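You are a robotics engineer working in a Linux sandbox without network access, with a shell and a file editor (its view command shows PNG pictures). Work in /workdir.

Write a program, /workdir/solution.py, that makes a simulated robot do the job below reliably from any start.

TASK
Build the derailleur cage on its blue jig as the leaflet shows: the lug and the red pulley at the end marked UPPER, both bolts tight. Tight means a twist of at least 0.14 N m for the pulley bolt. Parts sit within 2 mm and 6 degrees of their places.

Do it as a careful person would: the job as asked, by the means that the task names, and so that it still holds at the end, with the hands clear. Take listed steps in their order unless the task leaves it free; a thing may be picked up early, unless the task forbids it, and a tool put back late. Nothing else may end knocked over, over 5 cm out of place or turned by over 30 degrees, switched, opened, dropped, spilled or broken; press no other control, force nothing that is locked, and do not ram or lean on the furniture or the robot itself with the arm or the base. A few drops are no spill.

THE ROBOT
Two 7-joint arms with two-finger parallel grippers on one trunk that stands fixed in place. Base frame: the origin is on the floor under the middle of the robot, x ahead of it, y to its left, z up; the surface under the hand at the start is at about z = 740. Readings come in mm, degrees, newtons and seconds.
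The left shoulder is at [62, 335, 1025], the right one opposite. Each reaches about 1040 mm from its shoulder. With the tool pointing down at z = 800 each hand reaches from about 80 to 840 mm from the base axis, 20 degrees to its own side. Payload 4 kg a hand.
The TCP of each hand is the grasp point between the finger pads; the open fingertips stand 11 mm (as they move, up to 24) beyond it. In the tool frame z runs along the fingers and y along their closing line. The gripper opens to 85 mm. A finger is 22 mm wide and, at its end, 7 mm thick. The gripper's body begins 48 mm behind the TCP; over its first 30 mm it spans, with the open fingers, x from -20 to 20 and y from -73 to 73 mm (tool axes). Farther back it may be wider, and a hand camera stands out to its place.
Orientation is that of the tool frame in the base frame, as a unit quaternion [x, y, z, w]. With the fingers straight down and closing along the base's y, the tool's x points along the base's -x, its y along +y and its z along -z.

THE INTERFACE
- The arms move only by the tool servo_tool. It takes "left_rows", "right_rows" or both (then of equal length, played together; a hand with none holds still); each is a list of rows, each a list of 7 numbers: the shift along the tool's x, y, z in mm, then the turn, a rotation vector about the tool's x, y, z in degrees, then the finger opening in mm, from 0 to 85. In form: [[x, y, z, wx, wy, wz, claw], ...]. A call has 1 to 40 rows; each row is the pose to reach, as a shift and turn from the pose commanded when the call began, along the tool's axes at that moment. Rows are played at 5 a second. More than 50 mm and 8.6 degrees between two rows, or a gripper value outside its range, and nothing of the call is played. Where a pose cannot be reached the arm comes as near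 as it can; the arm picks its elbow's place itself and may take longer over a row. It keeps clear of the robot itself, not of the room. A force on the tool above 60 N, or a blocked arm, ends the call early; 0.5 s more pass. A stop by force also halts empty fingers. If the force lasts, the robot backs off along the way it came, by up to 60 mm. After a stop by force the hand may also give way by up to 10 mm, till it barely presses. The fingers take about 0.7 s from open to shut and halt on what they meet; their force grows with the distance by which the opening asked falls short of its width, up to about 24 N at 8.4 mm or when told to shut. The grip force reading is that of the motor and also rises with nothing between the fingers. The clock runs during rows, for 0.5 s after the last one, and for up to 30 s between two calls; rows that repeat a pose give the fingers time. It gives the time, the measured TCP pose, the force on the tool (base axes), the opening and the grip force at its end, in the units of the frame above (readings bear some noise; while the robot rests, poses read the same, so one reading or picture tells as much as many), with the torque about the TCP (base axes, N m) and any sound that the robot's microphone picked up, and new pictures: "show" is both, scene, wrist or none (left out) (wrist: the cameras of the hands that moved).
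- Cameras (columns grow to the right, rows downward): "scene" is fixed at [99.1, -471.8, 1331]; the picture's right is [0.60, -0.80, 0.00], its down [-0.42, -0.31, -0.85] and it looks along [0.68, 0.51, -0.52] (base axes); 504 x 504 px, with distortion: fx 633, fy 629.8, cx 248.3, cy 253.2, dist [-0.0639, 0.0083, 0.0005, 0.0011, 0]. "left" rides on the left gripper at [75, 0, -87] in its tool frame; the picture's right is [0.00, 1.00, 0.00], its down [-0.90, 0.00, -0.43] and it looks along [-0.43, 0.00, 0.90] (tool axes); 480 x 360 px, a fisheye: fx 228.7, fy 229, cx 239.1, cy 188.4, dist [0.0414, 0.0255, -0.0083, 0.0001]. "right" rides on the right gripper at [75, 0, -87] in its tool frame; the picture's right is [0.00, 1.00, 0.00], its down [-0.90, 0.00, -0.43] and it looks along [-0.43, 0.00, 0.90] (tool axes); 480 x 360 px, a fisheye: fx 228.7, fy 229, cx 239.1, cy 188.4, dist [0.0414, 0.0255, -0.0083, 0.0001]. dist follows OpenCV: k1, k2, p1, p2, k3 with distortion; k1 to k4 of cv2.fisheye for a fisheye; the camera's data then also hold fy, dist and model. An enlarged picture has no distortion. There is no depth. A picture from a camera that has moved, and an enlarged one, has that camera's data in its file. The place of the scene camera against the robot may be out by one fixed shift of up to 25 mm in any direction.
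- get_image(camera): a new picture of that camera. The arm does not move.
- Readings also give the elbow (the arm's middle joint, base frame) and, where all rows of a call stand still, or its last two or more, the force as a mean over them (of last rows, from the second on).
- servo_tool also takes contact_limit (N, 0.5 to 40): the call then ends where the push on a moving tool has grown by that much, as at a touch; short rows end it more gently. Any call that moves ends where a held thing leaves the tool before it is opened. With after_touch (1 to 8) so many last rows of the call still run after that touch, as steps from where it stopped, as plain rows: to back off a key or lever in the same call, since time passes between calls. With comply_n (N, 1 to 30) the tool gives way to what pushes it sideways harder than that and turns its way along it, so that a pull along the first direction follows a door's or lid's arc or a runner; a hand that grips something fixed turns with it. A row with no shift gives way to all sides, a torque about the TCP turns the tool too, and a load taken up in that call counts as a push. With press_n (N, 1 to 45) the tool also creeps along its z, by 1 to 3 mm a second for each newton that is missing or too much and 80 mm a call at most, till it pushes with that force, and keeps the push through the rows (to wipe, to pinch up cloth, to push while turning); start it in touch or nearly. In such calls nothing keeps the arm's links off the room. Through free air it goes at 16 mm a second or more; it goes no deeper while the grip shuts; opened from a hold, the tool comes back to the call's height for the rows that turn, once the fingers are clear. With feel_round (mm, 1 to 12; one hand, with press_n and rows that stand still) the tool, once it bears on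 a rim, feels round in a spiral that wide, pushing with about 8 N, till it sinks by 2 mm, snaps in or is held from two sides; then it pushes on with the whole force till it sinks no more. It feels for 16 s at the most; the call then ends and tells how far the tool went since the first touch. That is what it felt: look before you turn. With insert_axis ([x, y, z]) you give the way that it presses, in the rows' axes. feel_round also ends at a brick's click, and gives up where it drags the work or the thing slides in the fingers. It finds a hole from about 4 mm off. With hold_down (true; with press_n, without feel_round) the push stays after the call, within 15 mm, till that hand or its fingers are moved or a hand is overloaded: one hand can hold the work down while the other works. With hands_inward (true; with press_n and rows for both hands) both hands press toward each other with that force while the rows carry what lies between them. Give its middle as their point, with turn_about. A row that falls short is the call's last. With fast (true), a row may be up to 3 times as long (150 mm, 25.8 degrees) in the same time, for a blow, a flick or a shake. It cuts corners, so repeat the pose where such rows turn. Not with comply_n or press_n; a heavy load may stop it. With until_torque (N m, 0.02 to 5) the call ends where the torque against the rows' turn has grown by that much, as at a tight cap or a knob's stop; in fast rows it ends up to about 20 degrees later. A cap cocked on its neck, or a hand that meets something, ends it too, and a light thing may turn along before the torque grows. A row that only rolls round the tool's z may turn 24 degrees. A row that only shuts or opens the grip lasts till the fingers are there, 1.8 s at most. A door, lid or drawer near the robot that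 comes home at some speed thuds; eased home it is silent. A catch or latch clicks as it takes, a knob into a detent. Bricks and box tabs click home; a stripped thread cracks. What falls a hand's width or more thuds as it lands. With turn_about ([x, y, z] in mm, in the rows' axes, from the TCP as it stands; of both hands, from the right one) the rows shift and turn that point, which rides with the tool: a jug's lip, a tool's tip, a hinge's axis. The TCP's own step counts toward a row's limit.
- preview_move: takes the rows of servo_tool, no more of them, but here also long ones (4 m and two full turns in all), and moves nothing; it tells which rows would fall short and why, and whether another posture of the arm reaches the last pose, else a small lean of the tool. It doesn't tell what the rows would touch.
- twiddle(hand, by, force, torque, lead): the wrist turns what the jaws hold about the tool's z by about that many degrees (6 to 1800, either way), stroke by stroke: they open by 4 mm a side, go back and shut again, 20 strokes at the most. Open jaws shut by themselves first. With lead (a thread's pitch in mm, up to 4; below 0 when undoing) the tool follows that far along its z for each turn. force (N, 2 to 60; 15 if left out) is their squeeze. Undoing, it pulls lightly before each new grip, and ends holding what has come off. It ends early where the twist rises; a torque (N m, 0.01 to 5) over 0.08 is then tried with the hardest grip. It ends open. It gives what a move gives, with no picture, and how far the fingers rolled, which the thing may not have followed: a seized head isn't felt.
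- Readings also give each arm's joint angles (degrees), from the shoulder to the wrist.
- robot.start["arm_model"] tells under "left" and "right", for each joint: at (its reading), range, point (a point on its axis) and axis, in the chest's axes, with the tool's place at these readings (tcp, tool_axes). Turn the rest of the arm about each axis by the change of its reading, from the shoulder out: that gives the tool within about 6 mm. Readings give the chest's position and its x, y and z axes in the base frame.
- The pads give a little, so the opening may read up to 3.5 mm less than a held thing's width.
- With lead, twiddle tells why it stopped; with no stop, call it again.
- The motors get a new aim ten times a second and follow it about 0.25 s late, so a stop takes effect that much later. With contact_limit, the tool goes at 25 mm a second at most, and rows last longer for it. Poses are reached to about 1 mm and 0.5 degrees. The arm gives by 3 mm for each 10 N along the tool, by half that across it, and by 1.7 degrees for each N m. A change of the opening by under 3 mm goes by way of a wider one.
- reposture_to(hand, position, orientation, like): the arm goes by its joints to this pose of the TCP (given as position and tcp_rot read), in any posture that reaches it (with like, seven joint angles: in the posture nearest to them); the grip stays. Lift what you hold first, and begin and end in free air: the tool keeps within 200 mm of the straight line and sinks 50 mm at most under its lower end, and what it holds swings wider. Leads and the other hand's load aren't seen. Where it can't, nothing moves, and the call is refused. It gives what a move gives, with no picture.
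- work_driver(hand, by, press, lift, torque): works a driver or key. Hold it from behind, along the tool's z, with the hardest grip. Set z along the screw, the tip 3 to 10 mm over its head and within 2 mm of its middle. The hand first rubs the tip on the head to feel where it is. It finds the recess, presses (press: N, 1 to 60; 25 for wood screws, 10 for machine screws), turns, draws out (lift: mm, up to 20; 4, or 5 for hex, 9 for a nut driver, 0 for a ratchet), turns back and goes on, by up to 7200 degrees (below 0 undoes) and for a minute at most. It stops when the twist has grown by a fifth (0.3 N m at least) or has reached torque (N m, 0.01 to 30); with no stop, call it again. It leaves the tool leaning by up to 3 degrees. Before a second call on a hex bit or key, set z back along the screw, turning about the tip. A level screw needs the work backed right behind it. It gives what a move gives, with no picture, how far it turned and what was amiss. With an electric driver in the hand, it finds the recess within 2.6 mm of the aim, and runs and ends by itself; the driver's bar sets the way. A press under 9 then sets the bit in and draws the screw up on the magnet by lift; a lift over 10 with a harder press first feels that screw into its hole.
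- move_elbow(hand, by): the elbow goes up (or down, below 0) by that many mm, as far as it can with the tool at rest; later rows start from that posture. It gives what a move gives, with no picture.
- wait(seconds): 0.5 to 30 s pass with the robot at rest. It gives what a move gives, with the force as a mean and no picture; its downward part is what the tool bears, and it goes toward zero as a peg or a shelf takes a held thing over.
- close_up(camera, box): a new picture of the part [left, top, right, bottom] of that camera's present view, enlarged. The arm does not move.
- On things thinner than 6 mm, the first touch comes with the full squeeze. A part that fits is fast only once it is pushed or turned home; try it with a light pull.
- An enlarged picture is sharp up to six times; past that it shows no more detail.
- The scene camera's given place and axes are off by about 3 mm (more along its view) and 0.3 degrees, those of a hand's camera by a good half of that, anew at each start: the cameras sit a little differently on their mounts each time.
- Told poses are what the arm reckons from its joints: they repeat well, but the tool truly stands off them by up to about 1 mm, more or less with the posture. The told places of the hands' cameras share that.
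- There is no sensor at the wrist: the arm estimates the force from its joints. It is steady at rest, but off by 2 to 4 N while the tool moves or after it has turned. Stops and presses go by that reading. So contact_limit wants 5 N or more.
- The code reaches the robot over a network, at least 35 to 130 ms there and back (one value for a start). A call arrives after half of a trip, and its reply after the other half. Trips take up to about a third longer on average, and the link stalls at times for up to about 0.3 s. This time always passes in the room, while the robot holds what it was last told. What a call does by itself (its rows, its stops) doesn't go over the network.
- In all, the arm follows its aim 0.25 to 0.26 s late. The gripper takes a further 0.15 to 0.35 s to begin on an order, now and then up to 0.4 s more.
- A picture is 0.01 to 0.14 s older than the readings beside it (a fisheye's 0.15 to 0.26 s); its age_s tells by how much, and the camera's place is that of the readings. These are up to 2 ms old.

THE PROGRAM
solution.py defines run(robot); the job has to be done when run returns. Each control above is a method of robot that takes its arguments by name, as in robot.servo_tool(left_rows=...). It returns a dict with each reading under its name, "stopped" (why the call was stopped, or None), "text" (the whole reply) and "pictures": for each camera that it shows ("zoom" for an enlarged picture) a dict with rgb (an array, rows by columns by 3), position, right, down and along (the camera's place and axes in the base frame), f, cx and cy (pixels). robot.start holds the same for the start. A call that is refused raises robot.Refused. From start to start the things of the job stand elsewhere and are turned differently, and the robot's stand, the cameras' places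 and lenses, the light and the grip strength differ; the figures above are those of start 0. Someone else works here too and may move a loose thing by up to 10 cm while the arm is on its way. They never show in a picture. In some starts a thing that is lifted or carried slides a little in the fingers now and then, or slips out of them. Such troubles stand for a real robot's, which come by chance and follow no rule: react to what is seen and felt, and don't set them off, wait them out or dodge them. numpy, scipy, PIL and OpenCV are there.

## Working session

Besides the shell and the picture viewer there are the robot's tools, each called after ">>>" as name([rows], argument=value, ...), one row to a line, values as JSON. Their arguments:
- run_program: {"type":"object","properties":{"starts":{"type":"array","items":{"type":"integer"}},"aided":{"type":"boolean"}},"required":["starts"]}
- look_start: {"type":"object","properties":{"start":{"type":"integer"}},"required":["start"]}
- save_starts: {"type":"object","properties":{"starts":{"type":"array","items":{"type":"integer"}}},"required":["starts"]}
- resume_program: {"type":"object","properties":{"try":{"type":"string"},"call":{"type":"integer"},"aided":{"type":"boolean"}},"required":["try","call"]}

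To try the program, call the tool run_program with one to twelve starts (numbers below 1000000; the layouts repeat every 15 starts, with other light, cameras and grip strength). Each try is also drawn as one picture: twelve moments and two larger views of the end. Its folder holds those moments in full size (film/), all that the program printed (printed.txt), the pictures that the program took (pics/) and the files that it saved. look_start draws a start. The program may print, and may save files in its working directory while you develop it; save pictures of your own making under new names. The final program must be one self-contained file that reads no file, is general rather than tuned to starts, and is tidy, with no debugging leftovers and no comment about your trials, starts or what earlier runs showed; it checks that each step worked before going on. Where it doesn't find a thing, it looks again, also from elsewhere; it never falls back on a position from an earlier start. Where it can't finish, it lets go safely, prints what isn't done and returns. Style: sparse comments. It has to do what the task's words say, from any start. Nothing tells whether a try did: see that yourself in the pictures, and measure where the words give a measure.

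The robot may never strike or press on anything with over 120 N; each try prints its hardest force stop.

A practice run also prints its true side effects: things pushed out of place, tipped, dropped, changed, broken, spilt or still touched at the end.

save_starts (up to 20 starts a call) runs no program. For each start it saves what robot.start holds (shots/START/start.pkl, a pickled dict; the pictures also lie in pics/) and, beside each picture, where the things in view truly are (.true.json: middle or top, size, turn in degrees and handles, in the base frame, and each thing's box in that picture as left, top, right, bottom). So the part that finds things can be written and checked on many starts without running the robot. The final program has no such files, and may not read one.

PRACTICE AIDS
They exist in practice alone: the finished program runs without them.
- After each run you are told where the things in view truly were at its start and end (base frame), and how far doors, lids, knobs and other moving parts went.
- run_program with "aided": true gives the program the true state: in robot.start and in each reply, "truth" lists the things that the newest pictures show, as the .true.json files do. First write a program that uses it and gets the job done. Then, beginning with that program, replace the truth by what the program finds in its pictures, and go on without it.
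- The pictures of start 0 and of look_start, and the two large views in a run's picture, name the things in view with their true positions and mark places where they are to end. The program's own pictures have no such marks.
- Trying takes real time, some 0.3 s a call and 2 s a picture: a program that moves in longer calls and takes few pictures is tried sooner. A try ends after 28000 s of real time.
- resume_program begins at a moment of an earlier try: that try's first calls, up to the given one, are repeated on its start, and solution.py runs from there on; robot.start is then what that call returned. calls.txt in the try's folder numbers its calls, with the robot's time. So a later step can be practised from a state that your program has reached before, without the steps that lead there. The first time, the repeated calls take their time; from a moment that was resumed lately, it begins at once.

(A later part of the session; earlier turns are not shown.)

>>> run_program(starts=[1,2,4,6,7,8,11,13], aided=true)

```text
start 1: the program ran to its end; ended at 68 s after 54 calls; force stops 0; side effects: none; picture: runs/023_start1/film.png
truly, at the start (base frame, mm): outer cage plate middle [551.0, 214.0, 767.0], turned -90.0 degrees; inner cage plate middle [619.0, 219.0, 756.0], turned -90.0 degrees; upper pulley middle [608.0, -115.0, 762.0], turned -90.0 degrees; pulley bush middle [560.0, -115.0, 762.0], turned -90.0 degrees; dust shield middle [526.0, -98.0, 761.0], turned -90.0 degrees; dust shield middle [526.0, -174.0, 761.0], turned -90.0 degrees; lower pulley middle [608.0, -193.0, 762.0], turned -90.0 degrees; pulley bush middle [560.0, -195.0, 762.0], turned -90.0 degrees; dust shield middle [526.0, -136.0, 761.0], turned -90.0 degrees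; dust shield middle [527.0, -225.0, 755.0], turned -94.0 degrees; pulley bolt middle [745.0, -89.0, 747.0], turned -63.0 degrees; pulley bolt middle [764.0, -131.0, 747.0], turned 150.0 degrees; hex driver middle [668.0, -203.0, 815.0], turned -90.0 degrees; nineteen tooth sprocket middle [528.0, -356.0, 788.0], turned 90.0 degrees; seventeen tooth sprocket middle [583.0, -356.0, 784.0], turned 90.0 degrees; twenty-five tooth sprocket middle [637.0, -357.0, 801.0], turned 90.0 degrees
truly, at the end (base frame, mm): outer cage plate middle [551.0, 214.0, 767.0], turned -90.0 degrees; inner cage plate middle [619.0, 219.0, 756.0], turned -90.0 degrees; upper pulley middle [608.0, -115.0, 762.0], turned -90.0 degrees; pulley bush middle [560.0, -115.0, 762.0], turned -90.0 degrees; dust shield middle [526.0, -98.0, 761.0], turned -90.0 degrees; dust shield middle [526.0, -174.0, 761.0], turned -90.0 degrees; lower pulley middle [608.0, -193.0, 762.0], turned -90.0 degrees; pulley bush middle [560.0, -195.0, 762.0], turned -90.0 degrees; dust shield middle [526.0, -136.0, 761.0], turned -90.0 degrees; dust shield middle [527.0, -225.0, 755.0], turned -94.0 degrees; pulley bolt middle [745.0, -89.0, 747.0], turned -63.0 degrees; pulley bolt middle [764.0, -131.0, 747.0], turned 150.0 degrees; hex driver middle [668.0, -203.0, 815.0], turned -90.0 degrees; nineteen tooth sprocket middle [528.0, -356.0, 788.0], turned 90.0 degrees; seventeen tooth sprocket middle [583.0, -356.0, 784.0], turned 90.0 degrees; twenty-five tooth sprocket middle [637.0, -357.0, 801.0], turned 90.0 degrees
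62.8] [ 245.9 -382.9 1399.1]
[50] 20 0 [23.4 34.6  6.5 76.3 -3.8 69.5  3.1] [ 282.2 -240.1 1371.1]
[51] 100 -40 [38.9 47.4  0.4 65.3 33.9 89.3 54.1] [ 305.  -139.9 1309. ]
[52] 170 -40 [ 29.4  22.1  -7.2 114.4  68.7  32.2  77.9] [ 200.  -257.  1414.9]
[53] 170 0 [  0.9  38.7 -34.4  75.9  21.8  71.6 134.1] [ 321.2 -332.1 1355. ]
[54] 20 0 [20.3 34.5  1.6 76.3 -1.3 69.2  1.4] [ 286. -252. 1371.]
.                                                                                                                                                                                                                                                                                                                                                                                                                                                                                                                                                                                                                                                                                                                                                                                                                                                                                                                                                                                                                                                                                                                                                                                                                                                                                                                                                                                                                                                                                                                                                                                                                                                                                                                                                                                                                                                                                                                                                                                                                                                                                  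                                                                                                  .

start 2: the program ran to its end; ended at 68 s after 59 calls; force stops 0; side effects: none; picture: runs/023_start2/film.png
truly, at the start (base frame, mm): outer cage plate middle [551.0, 164.0, 767.0], turned -90.0 degrees; inner cage plate middle [668.0, 163.0, 756.0], turned -90.0 degrees; upper pulley middle [608.0, -165.0, 762.0], turned -90.0 degrees; pulley bush middle [562.0, -177.0, 750.0], turned -92.0 degrees; dust shield middle [526.0, -148.0, 761.0], turned -90.0 degrees; dust shield middle [526.0, -224.0, 761.0], turned -90.0 degrees; lower pulley middle [608.0, -243.0, 762.0], turned -90.0 degrees; pulley bush middle [560.0, -245.0, 762.0], turned -90.0 degrees; dust shield middle [526.0, -186.0, 761.0], turned -90.0 degrees; dust shield middle [526.0, -262.0, 761.0], turned -90.0 degrees; pulley bolt middle [718.0, -55.0, 747.0], turned -84.0 degrees; nineteen tooth sprocket middle [528.0, -406.0, 788.0], turned 90.0 degrees; seventeen tooth sprocket middle [583.0, -406.0, 784.0], turned 90.0 degrees; twenty-five tooth sprocket middle [637.0, -407.0, 801.0], turned 90.0 degrees; hex driver middle [668.0, -253.0, 815.0], turned -90.0 degrees; fifteen tooth sprocket middle [528.0, -522.0, 780.0], turned 90.0 degrees
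truly, at the end (base frame, mm): outer cage plate middle [551.0, 164.0, 767.0], turned -90.0 degrees; inner cage plate middle [668.0, 163.0, 756.0], turned -90.0 degrees; upper pulley middle [608.0, -165.0, 762.0], turned -90.0 degrees; pulley bush middle [562.0, -177.0, 750.0], turned -92.0 degrees; dust shield middle [526.0, -148.0, 761.0], turned -90.0 degrees; dust shield middle [526.0, -224.0, 761.0], turned -90.0 degrees; lower pulley middle [608.0, -243.0, 762.0], turned -90.0 degrees; pulley bush middle [560.0, -245.0, 762.0], turned -90.0 degrees; dust shield middle [526.0, -186.0, 761.0], turned -90.0 degrees; dust shield middle [526.0, -262.0, 761.0], turned -90.0 degrees; pulley bolt middle [718.0, -55.0, 747.0], turned -84.0 degrees; pulley bolt middle [762.0, -202.0, 747.0], turned 124.0 degrees; hex driver middle [668.0, -253.0, 815.0], turned -90.0 degrees; nineteen tooth sprocket middle [528.0, -406.0, 788.0], turned 90.0 degrees; seventeen tooth sprocket middle [583.0, -406.0, 784.0], turned 90.0 degrees; twenty-five tooth sprocket middle [637.0, -407.0, 801.0], turned 90.0 degrees
9  -88.7   56.4 -109.6 -117.5  175.2] [ 450.1 -338.  1181.9]
[58]   servo_tool right hand out of reach, approached as far as the arm can: row 1 (row 1: joint 6, 7 at its end (1 is at the shoulder); short by 1.0 mm and 7.0 degrees)
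[58] 170 0 [   0.1   68.8  -89.    57.4 -109.5 -116.9  175.6] [ 450. -341. 1183.]
[59] 20 0 [ -13.4   63.3  -89.6   75.1 -115.9  -96.6  137.1] [ 419.9 -428.1 1218.9]
.                                                                                                                                                                                                                                                                                                                                                                                                                                                                                                                                                                                                                                                                                                                                                                                                                                                                                                                                                                                                                                                                                                                                                                                                                                                                                                                                                                                                                                                                                                                                                                                                                                                                                                                                                                                                                                                                                                                                                                                                                                                                                                                                                                                    .

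start 4: the program ran to its end; ended at 40 s after 45 calls; force stops 0; side effects: none; picture: runs/023_start4/film.png
truly, at the start (base frame, mm): outer cage plate middle [601.0, 214.0, 767.0], turned -90.0 degrees; inner cage plate middle [688.0, 215.0, 761.0], turned -94.0 degrees; upper pulley middle [658.0, -115.0, 762.0], turned -90.0 degrees; pulley bush middle [610.0, -137.0, 750.0], turned 91.0 degrees; dust shield middle [576.0, -98.0, 761.0], turned -90.0 degrees; dust shield middle [576.0, -174.0, 761.0], turned -90.0 degrees; lower pulley middle [658.0, -193.0, 762.0], turned -90.0 degrees; pulley bush middle [604.0, -172.0, 750.0], turned 116.0 degrees; dust shield middle [576.0, -136.0, 761.0], turned -90.0 degrees; dust shield middle [582.0, -246.0, 741.0], turned -91.0 degrees; pulley bolt middle [783.0, -42.0, 747.0], turned -128.0 degrees; pulley bolt middle [774.0, -109.0, 747.0], turned -40.0 degrees; nineteen tooth sprocket middle [578.0, -356.0, 788.0], turned 90.0 degrees; hex driver middle [718.0, -203.0, 815.0], turned -90.0 degrees; seventeen tooth sprocket middle [633.0, -356.0, 784.0], turned 90.0 degrees; twenty-five tooth sprocket middle [687.0, -357.0, 801.0], turned 90.0 degrees
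truly, at the end (base frame, mm): outer cage plate middle [601.0, 214.0, 767.0], turned -90.0 degrees; inner cage plate middle [688.0, 215.0, 761.0], turned -94.0 degrees; upper pulley middle [658.0, -115.0, 762.0], turned -90.0 degrees; pulley bush middle [610.0, -137.0, 750.0], turned 91.0 degrees; dust shield middle [576.0, -98.0, 761.0], turned -90.0 degrees; dust shield middle [576.0, -174.0, 761.0], turned -90.0 degrees; lower pulley middle [658.0, -193.0, 762.0], turned -90.0 degrees; pulley bush middle [604.0, -172.0, 750.0], turned 116.0 degrees; dust shield middle [576.0, -136.0, 761.0], turned -90.0 degrees; dust shield middle [582.0, -246.0, 741.0], turned -91.0 degrees; pulley bolt middle [783.0, -42.0, 747.0], turned -128.0 degrees; pulley bolt middle [774.0, -109.0, 747.0], turned -40.0 degrees; nineteen tooth sprocket middle [578.0, -356.0, 788.0], turned 90.0 degrees; hex driver middle [718.0, -203.0, 815.0], turned -90.0 degrees; seventeen tooth sprocket middle [633.0, -356.0, 784.0], turned 90.0 degrees; twenty-five tooth sprocket middle [687.0, -357.0, 801.0], turned 90.0 degrees
[2] calibration left 0.98 [ 1.59  1.47 -1.79] [-0.23  0.07  0.19]
[4] calibration right 0.94 [ 1.28 -0.25 -2.26] [-0.07  0.02 -0.02]
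[20] [ 26.4  29.1   7.2  96.7  10.2  31.4 -28.7]
[30] [ 21.5  33.5  -5.7  88.8  23.   37.6 -41.5]
.                                                                                                                                                                                                                                                                                                                                                                                                                                                                                                                                                                                                                                                                                                                                                                                                                                                                                                                                                                                                                                                                                                                                                                                                                                                                                                                                                                                                                                                                                                                                                                                                                                                                                                                                                                                                                                                                                                                                                                                                                                                                                                                                                                                    .

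start 6: the program ran to its end; ended at 36 s after 40 calls; force stops 0; side effects: none; picture: runs/023_start6/film.png
truly, at the start (base frame, mm): outer cage plate middle [601.0, 164.0, 767.0], turned -90.0 degrees; inner cage plate middle [690.0, 167.0, 761.0], turned -93.0 degrees; upper pulley middle [658.0, -165.0, 762.0], turned -90.0 degrees; pulley bush middle [610.0, -165.0, 762.0], turned -90.0 degrees; dust shield middle [576.0, -148.0, 761.0], turned -90.0 degrees; dust shield middle [576.0, -224.0, 761.0], turned -90.0 degrees; lower pulley middle [658.0, -243.0, 762.0], turned -90.0 degrees; pulley bush middle [610.0, -245.0, 762.0], turned -90.0 degrees; dust shield middle [576.0, -186.0, 761.0], turned -90.0 degrees; dust shield middle [579.0, -273.0, 756.0], turned -96.0 degrees; pulley bolt middle [734.0, -80.0, 747.0], turned -23.0 degrees; pulley bolt middle [801.0, -179.0, 747.0], turned 130.0 degrees; nineteen tooth sprocket middle [578.0, -406.0, 788.0], turned 90.0 degrees; seventeen tooth sprocket middle [633.0, -406.0, 784.0], turned 90.0 degrees; hex driver middle [718.0, -253.0, 815.0], turned -90.0 degrees; twenty-five tooth sprocket middle [687.0, -407.0, 801.0], turned 90.0 degrees
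truly, at the end (base frame, mm): outer cage plate middle [601.0, 164.0, 767.0], turned -90.0 degrees; inner cage plate middle [690.0, 167.0, 761.0], turned -93.0 degrees; upper pulley middle [658.0, -165.0, 762.0], turned -90.0 degrees; pulley bush middle [610.0, -165.0, 762.0], turned -90.0 degrees; dust shield middle [576.0, -148.0, 761.0], turned -90.0 degrees; dust shield middle [576.0, -224.0, 761.0], turned -90.0 degrees; lower pulley middle [658.0, -243.0, 762.0], turned -90.0 degrees; pulley bush middle [610.0, -245.0, 762.0], turned -90.0 degrees; dust shield middle [576.0, -186.0, 761.0], turned -90.0 degrees; dust shield middle [579.0, -273.0, 756.0], turned -96.0 degrees; pulley bolt middle [734.0, -80.0, 747.0], turned -23.0 degrees; pulley bolt middle [801.0, -179.0, 747.0], turned 130.0 degrees; hex driver middle [718.0, -253.0, 815.0], turned -90.0 degrees; leaflet middle [915.0, 105.0, 873.0], turned -90.0 degrees; twenty-five tooth sprocket middle [687.0, -407.0, 801.0], turned 90.0 degrees; seventeen tooth sprocket middle [633.0, -406.0, 784.0], turned 90.0 degrees
[2] calibration left 0.93 [ 0.96 -0.79  2.86] [-0.02  0.08 -0.03]
[4] calibration right 0.93 [ 2.11  0.8  -0.95] [ 0.03 -0.    0.07]
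[20] [ 33.   31.5   8.9  92.2  11.2  34.7 -34.5]
[30] [  8.1  32.4 -17.8  92.6  31.9  36.6 -44.1]
.                                                                                                                                                                                                                                                                                                                                                                                                                                                                                                                                                                                                                                                                                                                                                                                                                                                                                                                                                                                                                                                                                                                                                                                                                                                                                                                                                                                                                                                                                                                                                                                                                                                                                                                                                                                                                                                                                                                                                                                                                                                                                                                                                                                    .

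start 7: the program ran to its end; ended at 36 s after 40 calls; force stops 0; side effects: none; picture: runs/023_start7/film.png
truly, at the start (base frame, mm): outer cage plate middle [601.0, 214.0, 767.0], turned -90.0 degrees; inner cage plate middle [693.0, 215.0, 761.0], turned -90.0 degrees; upper pulley middle [658.0, -115.0, 762.0], turned -90.0 degrees; pulley bush middle [711.0, -111.0, 750.0], turned -90.0 degrees; dust shield middle [576.0, -98.0, 761.0], turned -90.0 degrees; dust shield middle [576.0, -174.0, 761.0], turned -90.0 degrees; lower pulley middle [658.0, -193.0, 762.0], turned -90.0 degrees; pulley bush middle [610.0, -195.0, 762.0], turned -90.0 degrees; dust shield middle [576.0, -136.0, 761.0], turned -90.0 degrees; dust shield middle [576.0, -212.0, 761.0], turned -90.0 degrees; pulley bolt middle [678.0, -60.0, 747.0], turned 88.0 degrees; pulley bolt middle [806.0, -116.0, 747.0], turned 100.0 degrees; nineteen tooth sprocket middle [578.0, -356.0, 788.0], turned 90.0 degrees; hex driver middle [718.0, -203.0, 815.0], turned -90.0 degrees; seventeen tooth sprocket middle [633.0, -356.0, 784.0], turned 90.0 degrees; leaflet middle [887.0, 140.0, 873.0], turned -81.0 degrees
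truly, at the end (base frame, mm): outer cage plate middle [601.0, 214.0, 767.0], turned -90.0 degrees; inner cage plate middle [693.0, 215.0, 761.0], turned -90.0 degrees; upper pulley middle [658.0, -115.0, 762.0], turned -90.0 degrees; pulley bush middle [711.0, -111.0, 750.0], turned -90.0 degrees; dust shield middle [576.0, -98.0, 761.0], turned -90.0 degrees; dust shield middle [576.0, -174.0, 761.0], turned -90.0 degrees; lower pulley middle [658.0, -193.0, 762.0], turned -90.0 degrees; pulley bush middle [610.0, -195.0, 762.0], turned -90.0 degrees; dust shield middle [576.0, -136.0, 761.0], turned -90.0 degrees; dust shield middle [576.0, -212.0, 761.0], turned -90.0 degrees; pulley bolt middle [678.0, -60.0, 747.0], turned 88.0 degrees; pulley bolt middle [806.0, -116.0, 747.0], turned 100.0 degrees; hex driver middle [718.0, -203.0, 815.0], turned -90.0 degrees; leaflet middle [887.0, 140.0, 873.0], turned -81.0 degrees; twenty-five tooth sprocket middle [687.0, -357.0, 801.0], turned 90.0 degrees; seventeen tooth sprocket middle [633.0, -356.0, 784.0], turned 90.0 degrees
[2] calibration left 0.97 [ 1.93 -1.45 -1.34] [ 0.02  0.03 -0.05]
[4] calibration right 0.99 [ 1.17 -0.23 -0.54] [ 0.01 -0.02 -0.05]
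[20] [ 26.5  29.1   7.1  96.6  10.5  31.6 -28.9]
[30] [ 19.9  33.4  -8.1  89.2  25.4  37.3 -43.5]
.                                                                                                                                                                                                                                                                                                                                                                                                                                                                                                                                                                                                                                                                                                                                                                                                                                                                                                                                                                                                                                                                                                                                                                                                                                                                                                                                                                                                                                                                                                                                                                                                                                                                                                                                                                                                                                                                                                                                                                                                                                                                                                                                                                                    .

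start 8: the program ran to its end; ended at 46 s after 50 calls; force stops 0; side effects: none; picture: runs/023_start8/film.png
truly, at the start (base frame, mm): outer cage plate middle [651.0, 214.0, 767.0], turned -90.0 degrees; inner cage plate middle [743.0, 215.0, 761.0], turned -90.0 degrees; upper pulley middle [708.0, -115.0, 762.0], turned -90.0 degrees; pulley bush middle [659.0, -100.0, 750.0], turned -84.0 degrees; dust shield middle [626.0, -98.0, 761.0], turned -90.0 degrees; dust shield middle [626.0, -174.0, 761.0], turned -90.0 degrees; lower pulley middle [708.0, -193.0, 762.0], turned -90.0 degrees; pulley bush middle [660.0, -195.0, 762.0], turned -90.0 degrees; dust shield middle [643.0, -132.0, 749.0], turned -91.0 degrees; dust shield middle [626.0, -212.0, 761.0], turned -90.0 degrees; pulley bolt middle [756.0, -108.0, 755.0], turned 179.0 degrees; pulley bolt middle [775.0, -152.0, 755.0], turned 146.0 degrees; nineteen tooth sprocket middle [628.0, -356.0, 788.0], turned 90.0 degrees; seventeen tooth sprocket middle [683.0, -356.0, 784.0], turned 90.0 degrees; hex driver middle [768.0, -203.0, 815.0], turned -90.0 degrees; twenty-five tooth sprocket middle [737.0, -357.0, 801.0], turned 90.0 degrees
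truly, at the end (base frame, mm): outer cage plate middle [651.0, 214.0, 767.0], turned -90.0 degrees; inner cage plate middle [743.0, 215.0, 761.0], turned -90.0 degrees; upper pulley middle [708.0, -115.0, 762.0], turned -90.0 degrees; pulley bush middle [659.0, -100.0, 750.0], turned -84.0 degrees; dust shield middle [626.0, -98.0, 761.0], turned -90.0 degrees; dust shield middle [626.0, -174.0, 761.0], turned -90.0 degrees; lower pulley middle [708.0, -193.0, 762.0], turned -90.0 degrees; pulley bush middle [660.0, -195.0, 762.0], turned -90.0 degrees; dust shield middle [643.0, -132.0, 749.0], turned -91.0 degrees; dust shield middle [626.0, -212.0, 761.0], turned -90.0 degrees; pulley bolt middle [756.0, -108.0, 755.0], turned 179.0 degrees; pulley bolt middle [775.0, -152.0, 755.0], turned 146.0 degrees; hex driver middle [768.0, -203.0, 815.0], turned -90.0 degrees; leaflet middle [937.0, 134.0, 873.0], turned -92.0 degrees; twenty-five tooth sprocket middle [737.0, -357.0, 801.0], turned 90.0 degrees; seventeen tooth sprocket middle [683.0, -356.0, 784.0], turned 90.0 degrees
[2] calibration left 0.97 [-0.75 -1.23  0.45] [-0.04 -0.   -0.07]
[4] calibration right 0.94 [-0.38  0.93 -0.56] [0.04 0.02 0.  ]
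[20] [ 19.6  34.5   0.1  86.6  14.1  36.  -29.2]
[30] [ 16.3  39.4 -11.3  78.3  25.5  42.5 -39.7]
.                                                                                                                                                                                                                                                                                                                                                                                                                                                                                                                                                                                                                                                                                                                                                                                                                                                                                                                                                                                                                                                                                                                                                                                                                                                                                                                                                                                                                                                                                                                                                                                                                                                                                                                                                                                                                                                                                                                                                                                                                                                                                                                                                                                    .

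start 11: the program ran to its end; ended at 40 s after 45 calls; force stops 0; side effects: none; picture: runs/023_start11/film.png
truly, at the start (base frame, mm): outer cage plate middle [601.0, 213.0, 767.0], turned -90.0 degrees; inner cage plate middle [679.0, 216.0, 761.0], turned -97.0 degrees; upper pulley middle [658.0, -115.0, 762.0], turned -90.0 degrees; pulley bush middle [609.0, -130.0, 750.0], turned -88.0 degrees; dust shield middle [576.0, -98.0, 761.0], turned -90.0 degrees; dust shield middle [576.0, -174.0, 761.0], turned -90.0 degrees; lower pulley middle [658.0, -193.0, 762.0], turned -90.0 degrees; pulley bush middle [709.0, -159.0, 750.0], turned -68.0 degrees; dust shield middle [576.0, -136.0, 761.0], turned -90.0 degrees; dust shield middle [576.0, -212.0, 761.0], turned -90.0 degrees; pulley bolt middle [725.0, -73.0, 747.0], turned -72.0 degrees; pulley bolt middle [798.0, -165.0, 747.0], turned 172.0 degrees; nineteen tooth sprocket middle [578.0, -357.0, 788.0], turned 90.0 degrees; seventeen tooth sprocket middle [633.0, -357.0, 784.0], turned 90.0 degrees; hex driver middle [718.0, -203.0, 815.0], turned -90.0 degrees; twenty-five tooth sprocket middle [687.0, -357.0, 801.0], turned 90.0 degrees
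truly, at the end (base frame, mm): outer cage plate middle [601.0, 213.0, 767.0], turned -90.0 degrees; inner cage plate middle [679.0, 216.0, 761.0], turned -97.0 degrees; upper pulley middle [658.0, -115.0, 762.0], turned -90.0 degrees; pulley bush middle [609.0, -130.0, 750.0], turned -88.0 degrees; dust shield middle [576.0, -98.0, 761.0], turned -90.0 degrees; dust shield middle [576.0, -174.0, 761.0], turned -90.0 degrees; lower pulley middle [658.0, -193.0, 762.0], turned -90.0 degrees; pulley bush middle [709.0, -159.0, 750.0], turned -68.0 degrees; dust shield middle [576.0, -136.0, 761.0], turned -90.0 degrees; dust shield middle [576.0, -212.0, 761.0], turned -90.0 degrees; pulley bolt middle [725.0, -73.0, 747.0], turned -72.0 degrees; pulley bolt middle [798.0, -165.0, 747.0], turned 172.0 degrees; hex driver middle [718.0, -203.0, 815.0], turned -90.0 degrees; leaflet middle [890.0, 81.0, 873.0], turned -81.0 degrees; twenty-five tooth sprocket middle [687.0, -357.0, 801.0], turned 90.0 degrees; seventeen tooth sprocket middle [633.0, -357.0, 784.0], turned 90.0 degrees
[2] calibration left 0.98 [-0.52 -0.56 -2.32] [-0.    0.07  0.08]
[4] calibration right 0.97 [ 0.41  0.35 -0.88] [-0.14 -0.03  0.03]
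[20] [ 26.5  29.2   7.5  96.3   9.5  31.9 -28. ]
[30] [ 20.9  33.5  -6.5  89.1  24.   37.1 -42.4]
.                                                                                                                                                                                                                                                                                                                                                                                                                                                                                                                                                                                                                                                                                                                                                                                                                                                                                                                                                                                                                                                                                                                                                                                                                                                                                                                                                                                                                                                                                                                                                                                                                                                                                                                                                                                                                                                                                                                                                                                                                                                                                                                                                                                    .

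start 13: the program ran to its end; ended at 50 s after 47 calls; force stops 0; side effects: none; picture: runs/023_start13/film.png
truly, at the start (base frame, mm): outer cage plate middle [651.0, 264.0, 767.0], turned -90.0 degrees; inner cage plate middle [721.0, 266.0, 757.0], turned -90.0 degrees; upper pulley middle [708.0, -65.0, 762.0], turned -90.0 degrees; pulley bush middle [660.0, -65.0, 762.0], turned -90.0 degrees; dust shield middle [626.0, -48.0, 761.0], turned -90.0 degrees; dust shield middle [626.0, -124.0, 761.0], turned -88.0 degrees; lower pulley middle [708.0, -143.0, 762.0], turned -90.0 degrees; pulley bush middle [660.0, -145.0, 762.0], turned -90.0 degrees; dust shield middle [626.0, -86.0, 761.0], turned -90.0 degrees; dust shield middle [626.0, -162.0, 761.0], turned -86.0 degrees; pulley bolt middle [759.0, 62.0, 747.0], turned 126.0 degrees; pulley bolt middle [766.0, -2.0, 747.0], turned -118.0 degrees; nineteen tooth sprocket middle [628.0, -306.0, 788.0], turned 90.0 degrees; seventeen tooth sprocket middle [683.0, -306.0, 784.0], turned 90.0 degrees; fifteen tooth sprocket middle [628.0, -422.0, 780.0], turned 90.0 degrees; twenty-five tooth sprocket middle [737.0, -307.0, 801.0], turned 90.0 degrees
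truly, at the end (base frame, mm): outer cage plate middle [651.0, 264.0, 767.0], turned -90.0 degrees; inner cage plate middle [721.0, 266.0, 757.0], turned -90.0 degrees; upper pulley middle [708.0, -65.0, 762.0], turned -90.0 degrees; pulley bush middle [660.0, -65.0, 762.0], turned -90.0 degrees; dust shield middle [626.0, -48.0, 761.0], turned -90.0 degrees; dust shield middle [626.0, -124.0, 761.0], turned -88.0 degrees; lower pulley middle [708.0, -143.0, 762.0], turned -90.0 degrees; pulley bush middle [660.0, -145.0, 762.0], turned -90.0 degrees; dust shield middle [626.0, -86.0, 761.0], turned -90.0 degrees; dust shield middle [626.0, -162.0, 761.0], turned -86.0 degrees; pulley bolt middle [759.0, 62.0, 747.0], turned 126.0 degrees; pulley bolt middle [766.0, -2.0, 747.0], turned -118.0 degrees; hex driver middle [768.0, -153.0, 815.0], turned -90.0 degrees; leaflet middle [936.0, 141.0, 873.0], turned -78.0 degrees; twenty-five tooth sprocket middle [737.0, -307.0, 801.0], turned 90.0 degrees; seventeen tooth sprocket middle [683.0, -306.0, 784.0], turned 90.0 degrees
[2] calibration left 1.0 [1.62 0.17 0.84] [-0.1   0.05  0.06]
[4] calibration right 0.98 [-0.83 -0.5  -0.02] [-0.11 -0.01  0.  ]
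[20] [ 17.1  32.7   4.7  89.7   6.   33.5 -17.9]
[30] [ 20.3  42.3 -13.8  73.   29.7  46.9 -45.9]
.                                                                                                                                                                                                                                                                                                                                                                                                                                                                                                                                                                                                                                                                                                                                                                                                                                                                                                                                                                                                                                                                                                                                                                                                                                                                                                                                                                                                                                                                                                                                                                                                                                                                                                                                                                                                                                                                                                                                                                                                                                                                                                                                                                                    .
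```

```bash
cd /workdir; ls; ls src dev runs | head -100; cat mk.sh; cat src/a_geom.py src/b_view.py
```

```text
__pycache__
dev
mk.sh
mont.py
pics
runs
shots
solution.py
src
start0
dev:
base0.py
e1.py
e10.py
e11.py
e12.py
e13.py
e2.py
e3.py
e3lib.py
e4.py
e5.py
e6.py
e7.py
e8.py
e9.py
fingerfit.py
g1.py
g2.py
g3.py
lib.py
top.py

runs:
002_start10
003_start10
004_start10
005_start10
006_start0
006_start10
006_start3
006_start5
006_start7
006_start8
007_start10
008_start10
009_start10
010_start10
011_start10
012_start10
013_start0
013_start10
013_start3
014_start10
015_start10
016_start10
017_start10
018_start10
019_start10
020_start10
021_start10
022_start10
023_start1
023_start11
023_start13
023_start2
023_start4
023_start6
023_start7
023_start8

src:
a_geom.py
b_view.py
c_arm.py
d_parts.py
z_debug.py
#!/bin/bash
cat src/[a-y]_*.py src/z_debug.py "$@" > solution.py; python3 -m py_compile solution.py
"""Builds the derailleur cage on its jig. Lengths are in mm, angles in degrees."""
import cv2
import numpy as np
from scipy.ndimage import map_coordinates
from scipy.spatial.transform import Rotation

EX, EY, EZ = np.eye(3)


def vec(*values):
    return np.array(values, float)


def unit(v):
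    v = np.asarray(v, float)
    return v / np.maximum(np.linalg.norm(v, axis=-1, keepdims=True), 1e-12)


def norm(v):
    return float(np.linalg.norm(v))


def gap(a, b):
    return norm(np.asarray(a)[:2] - np.asarray(b)[:2])


def at_height(p, z):
    return vec(p[0], p[1], z)


def rot(turn):
    return cv2.Rodrigues(np.radians(np.asarray(turn, float)))[0]


def turn_of(R):
    return Rotation.from_matrix(R).as_rotvec(degrees=True)


def heading(v):
    return float(np.degrees(np.arctan2(v[1], v[0])))


def level(yaw):
    return vec(np.cos(np.radians(yaw)), np.sin(np.radians(yaw)), 0)


def wrap(angle, period=360.):
    return (angle + period / 2) % period - period / 2


def tilt_of(axis):
    return float(np.degrees(np.arccos(np.clip(axis[2], -1, 1))))


def tool_axes(yaw, lean=0.):
    """Fingers down, the camera on the side `yaw`; with `lean` the tips swing out to that side."""
    return rot(yaw * EZ) @ rot(-lean * EY) @ np.diag([1., -1., -1.])


class Pose:
    def __init__(self, p=(0, 0, 0), R=np.eye(3)):
        self.p, self.R = np.array(p, float), np.array(R, float)

    def __matmul__(self, other):
        return Pose(self(other.p), self.R @ other.R)

    def __call__(self, points):
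        return np.asarray(points, float) @ self.R.T + self.p

    def local(self, points):
        return (np.asarray(points, float) - self.p) @ self.R

    def inverse(self):
        return Pose(-self.p @ self.R, self.R.T)

    def shifted(self, by):
        return Pose(self.p + by, self.R)

    def nudged(self, step):
        return Pose(self.p + step[:3], rot(step[3:6]) @ self.R)

    @property
    def yaw(self):
        return heading(self.R[:, 0])

    @property
    def axis(self):
        return self.R[:, 2]


# ---------------------------------------------------------------- pictures and edge fitting

class View:
    """A picture with its lens and the pose of its camera."""

    def __init__(self, picture, pose=None, hand=None, opening=0.):
        self.hand, self.opening = hand, opening
        self.rgb = np.asarray(picture['rgb'])
        self.pose = pose or told_pose(picture)
        self.f = vec(picture['f'], picture.get('fy', picture['f']))
        self.centre = vec(picture['cx'], picture['cy'])
        self.dist = picture.get('dist')
        self.fisheye = picture.get('model') == 'fisheye'
        self.size = vec(self.rgb.shape[1], self.rgb.shape[0])

    def _bend(self, angle):
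        k = self.dist
        return 1 + angle ** 2 * (k[0] + angle ** 2 * (k[1] + angle ** 2 * (k[2] + angle ** 2 * k[3])))

    def project(self, points):
        v = self.pose.local(points)
        if self.fisheye:
            r = np.maximum(np.linalg.norm(v[..., :2], axis=-1, keepdims=True), 1e-9)
            angle = np.minimum(np.arctan2(r, v[..., 2:]), 1.6)
            return v[..., :2] / r * angle * self._bend(angle) * self.f + self.centre
        xy = v[..., :2] / np.maximum(v[..., 2:], 1e-3)
        if self.dist is not None:
            r2 = np.minimum((xy ** 2).sum(-1, keepdims=True), 2)
            xy = xy * (1 + r2 * (self.dist[0] + r2 * self.dist[1]))
        return xy * self.f + self.centre

    def rays(self, pixels):
        xy = seen = (np.asarray(pixels, float) - self.centre) / self.f
        if self.fisheye:
            angle = r = np.maximum(np.linalg.norm(seen, axis=-1, keepdims=True), 1e-9)
            for _ in range(8):
                angle = r / self._bend(angle)
            xy = seen / r * np.tan(np.minimum(angle, 1.5))
        elif self.dist is not None:
            for _ in range(5):
                r2 = (xy ** 2).sum(-1, keepdims=True)
                xy = seen / (1 + r2 * (self.dist[0] + r2 * self.dist[1]))
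        return unit(np.concatenate([xy, np.ones_like(xy[..., :1])], -1)) @ self.pose.R.T

    def on_plane(self, pixels, z):
        rays = self.rays(pixels)
        return self.pose.p + rays * (z - self.pose.p[2]) / np.minimum(rays[..., 2:], -1e-3)

    def inside(self, pixels, margin=0):
        return np.all((pixels >= margin) & (pixels <= self.size - 1 - margin), axis=-1)

    def shows(self, points):
        """Which points the camera's own gripper leaves in sight."""
        points = np.asarray(points, float)
        clear = np.ones(points.shape[:-1], bool)
        if self.hand is not None:
            eye = self.hand.local(self.pose.p)
            way = self.hand.local(points) - eye + 1e-9
            for low, high in gripper_boxes(self.opening):
                a, b = (low - eye) / way, (high - eye) / way
                enter, leave = np.minimum(a, b).max(-1), np.maximum(a, b).min(-1)
                clear &= (enter > leave) | (enter > 1) | (leave < 0)
        return clear

    def scale(self, point):
        """Pixels per mm at a point."""
        return self.f[0] / self.pose.local(point)[2]


def told_pose(picture):
    axes = np.array([picture['right'], picture['down'], picture['along']], float).T
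    return Pose(picture['position'], Rotation.from_matrix(axes).as_matrix())


def sample(image, pixels):
    flat = np.asarray(pixels, np.float32).reshape(-1, pixels.shape[-2], 2)
    values = cv2.remap(image, flat, None, cv2.INTER_LINEAR, borderMode=cv2.BORDER_REPLICATE)
    return values.reshape(pixels.shape[:-1] + image.shape[2:])


def smooth(image, sigma):
    return cv2.GaussianBlur(np.asarray(image, np.float32), (0, 0), sigma)


def line(a, b, count, outward):
    """Edges are rows of a point, a tangent and the direction out of the thing."""
    a, b = vec(*a), vec(*b)
    points = a + (b - a) * np.linspace(0, 1, count)[:, None]
    return np.hstack([points, np.tile(unit(b - a), (count, 1)), np.tile(outward, (count, 1))])


def arc(centre, radius, count, start=0., end=None, hole=False, u=EX, v=EY):
    angles = np.linspace(start, start + 360, count, endpoint=False) if end is None else np.linspace(start, end, count)
    cos, sin = np.cos(np.radians(angles))[:, None], np.sin(np.radians(angles))[:, None]
    radial = cos * u + sin * v
    return np.hstack([vec(*centre) + radius * radial, cos * v - sin * u, -radial if hole else radial])


def placed(edges, pose):
    return np.hstack([pose(edges[:, :3]), edges[:, 3:6] @ pose.R.T, edges[:, 6:] @ pose.R.T])


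def edge_pixels(view, edges):
    pixels = view.project(edges[:, :3])
    along = unit(view.project(edges[:, :3] + .05 * edges[:, 3:6]) - pixels)
    across = np.c_[-along[:, 1], along[:, 0]]
    outward = (across * (view.project(edges[:, :3] + .05 * edges[:, 6:]) - pixels)).sum(1)
    return pixels, across * np.where(outward < 0, -1, 1)[:, None]


def find_edges(field, pixels, across, reach):
    """The strongest step near each pixel: a fall outward in a one-channel field, any change in a colour one."""
    steps = np.linspace(-reach, reach, 2 * int(max(reach * 2, 6)) + 1)
    probes = pixels[:, None] + steps[None, :, None] * across[:, None]
    change = sample(field, probes - across[:, None]) - sample(field, probes + across[:, None])
    if change.ndim == 3:
        change = np.linalg.norm(change, axis=2)
    left, mid, right = change[:, :-2], change[:, 1:-1], change[:, 2:]
    peaks = np.where((mid >= left) & (mid >= right), mid, 0)
    best = (peaks * (1 - .5 * (steps[1:-1] / reach) ** 2)).argmax(1)
    left, mid, right, strength = (a[np.arange(len(best)), best] for a in (left, mid, right, peaks))
    between = np.clip(.5 * (right - left) / np.maximum(2 * mid - left - right, 1e-6), -.5, .5)
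    return steps[best + 1] + between * (steps[1] - steps[0]), strength


def fit_pose(sights, outline, pose, spread, reaches=(1.2, .7, .4, .25), floor=3.):
    """Moves a pose until the outline lies on edges in the (view, field) pairs; gives it and the share that fits."""
    start, total, share = pose, np.zeros(6), 0.
    stiffness = np.diag(1 / np.maximum(np.asarray(spread, float), 1e-4) ** 2)
    for reach in reaches:
        slopes, offsets, found = [], [], []
        for view, field in sights:
            edges = placed(outline(pose.local(view.pose.p)), pose)
            pixels, across = edge_pixels(view, edges)
            keep = view.inside(pixels, 4) & view.shows(edges[:, :3])
            if not keep.any():
                continue
            points, pixels, across = edges[keep, :3], pixels[keep], across[keep]
            scale = view.scale(points.mean(0))
            offset, strength = find_edges(field, pixels, across, max(reach * scale, 2.))
            moves = [*np.eye(3), *(np.radians(np.cross(e, points - pose.p)) for e in np.eye(3))]
            slopes.append(np.stack([((view.project(points + .1 * m) - pixels) * across).sum(1) * 10 for m in moves], 1))
            offsets.append(offset)
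            found.append(strength > floor)
        if not slopes:
            return pose, 0.
        slopes, offsets, found = np.vstack(slopes), np.concatenate(offsets), np.concatenate(found)
        step, width = np.zeros(6), max(reach * scale, 2.)
        for width in (width, width / 2, max(width / 4, 1.), max(width / 4, 1.)):
            weight = found / (1 + ((offsets - slopes @ step) / width) ** 2) ** 2 * min(1., 30 / len(found))
            step = np.linalg.solve(slopes.T * weight @ slopes + stiffness,
                                   slopes.T * weight @ offsets - stiffness @ total)
        total = total + step
        pose = start.nudged(total)
        share = float(np.mean(found & (abs(offsets - slopes @ step) < 1.3))) * min(1., len(found) / 12)
    return pose, share


def slide_search(view, outline, poses, span, normal=EZ):
    """Slides each pose within a plane to where its outline meets the most contrast; best first, with scores."""
    scale = view.scale(poses[0].p)
    pitch = max(span * scale / 14, 2.)
    field = smooth(np.sqrt(view.rgb + 8.), .6 * pitch)
    ticks = np.arange(-span * scale, span * scale + pitch / 2, pitch)
    shifts = np.stack(np.meshgrid(ticks, ticks), -1).reshape(-1, 1, 2)
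    results = []
    for pose in poses:
        edges = placed(outline(pose.local(view.pose.p)), pose)
        pixels, across = edge_pixels(view, edges)
        keep = view.inside(pixels) & view.shows(edges[:, :3])
        if keep.sum() < 8:
            continue
        probes, across = pixels[keep] + shifts, pitch * across[keep]
        contrast = np.linalg.norm(sample(field, probes - across) - sample(field, probes + across), axis=2)
        scores = np.sqrt(contrast).mean(1)
        ray = view.rays(view.project(pose.p) + shifts[scores.argmax(), 0])
        point = view.pose.p + ray * ((pose.p - view.pose.p) @ normal) / (ray @ normal)
        results.append((float(scores.max()), Pose(point, pose.R)))
    return sorted(results, key=lambda result: -result[0])


def colour_sights(views):
    return [(view, smooth(16 * np.sqrt(view.rgb + 8.), 1.)) for view in views]
```

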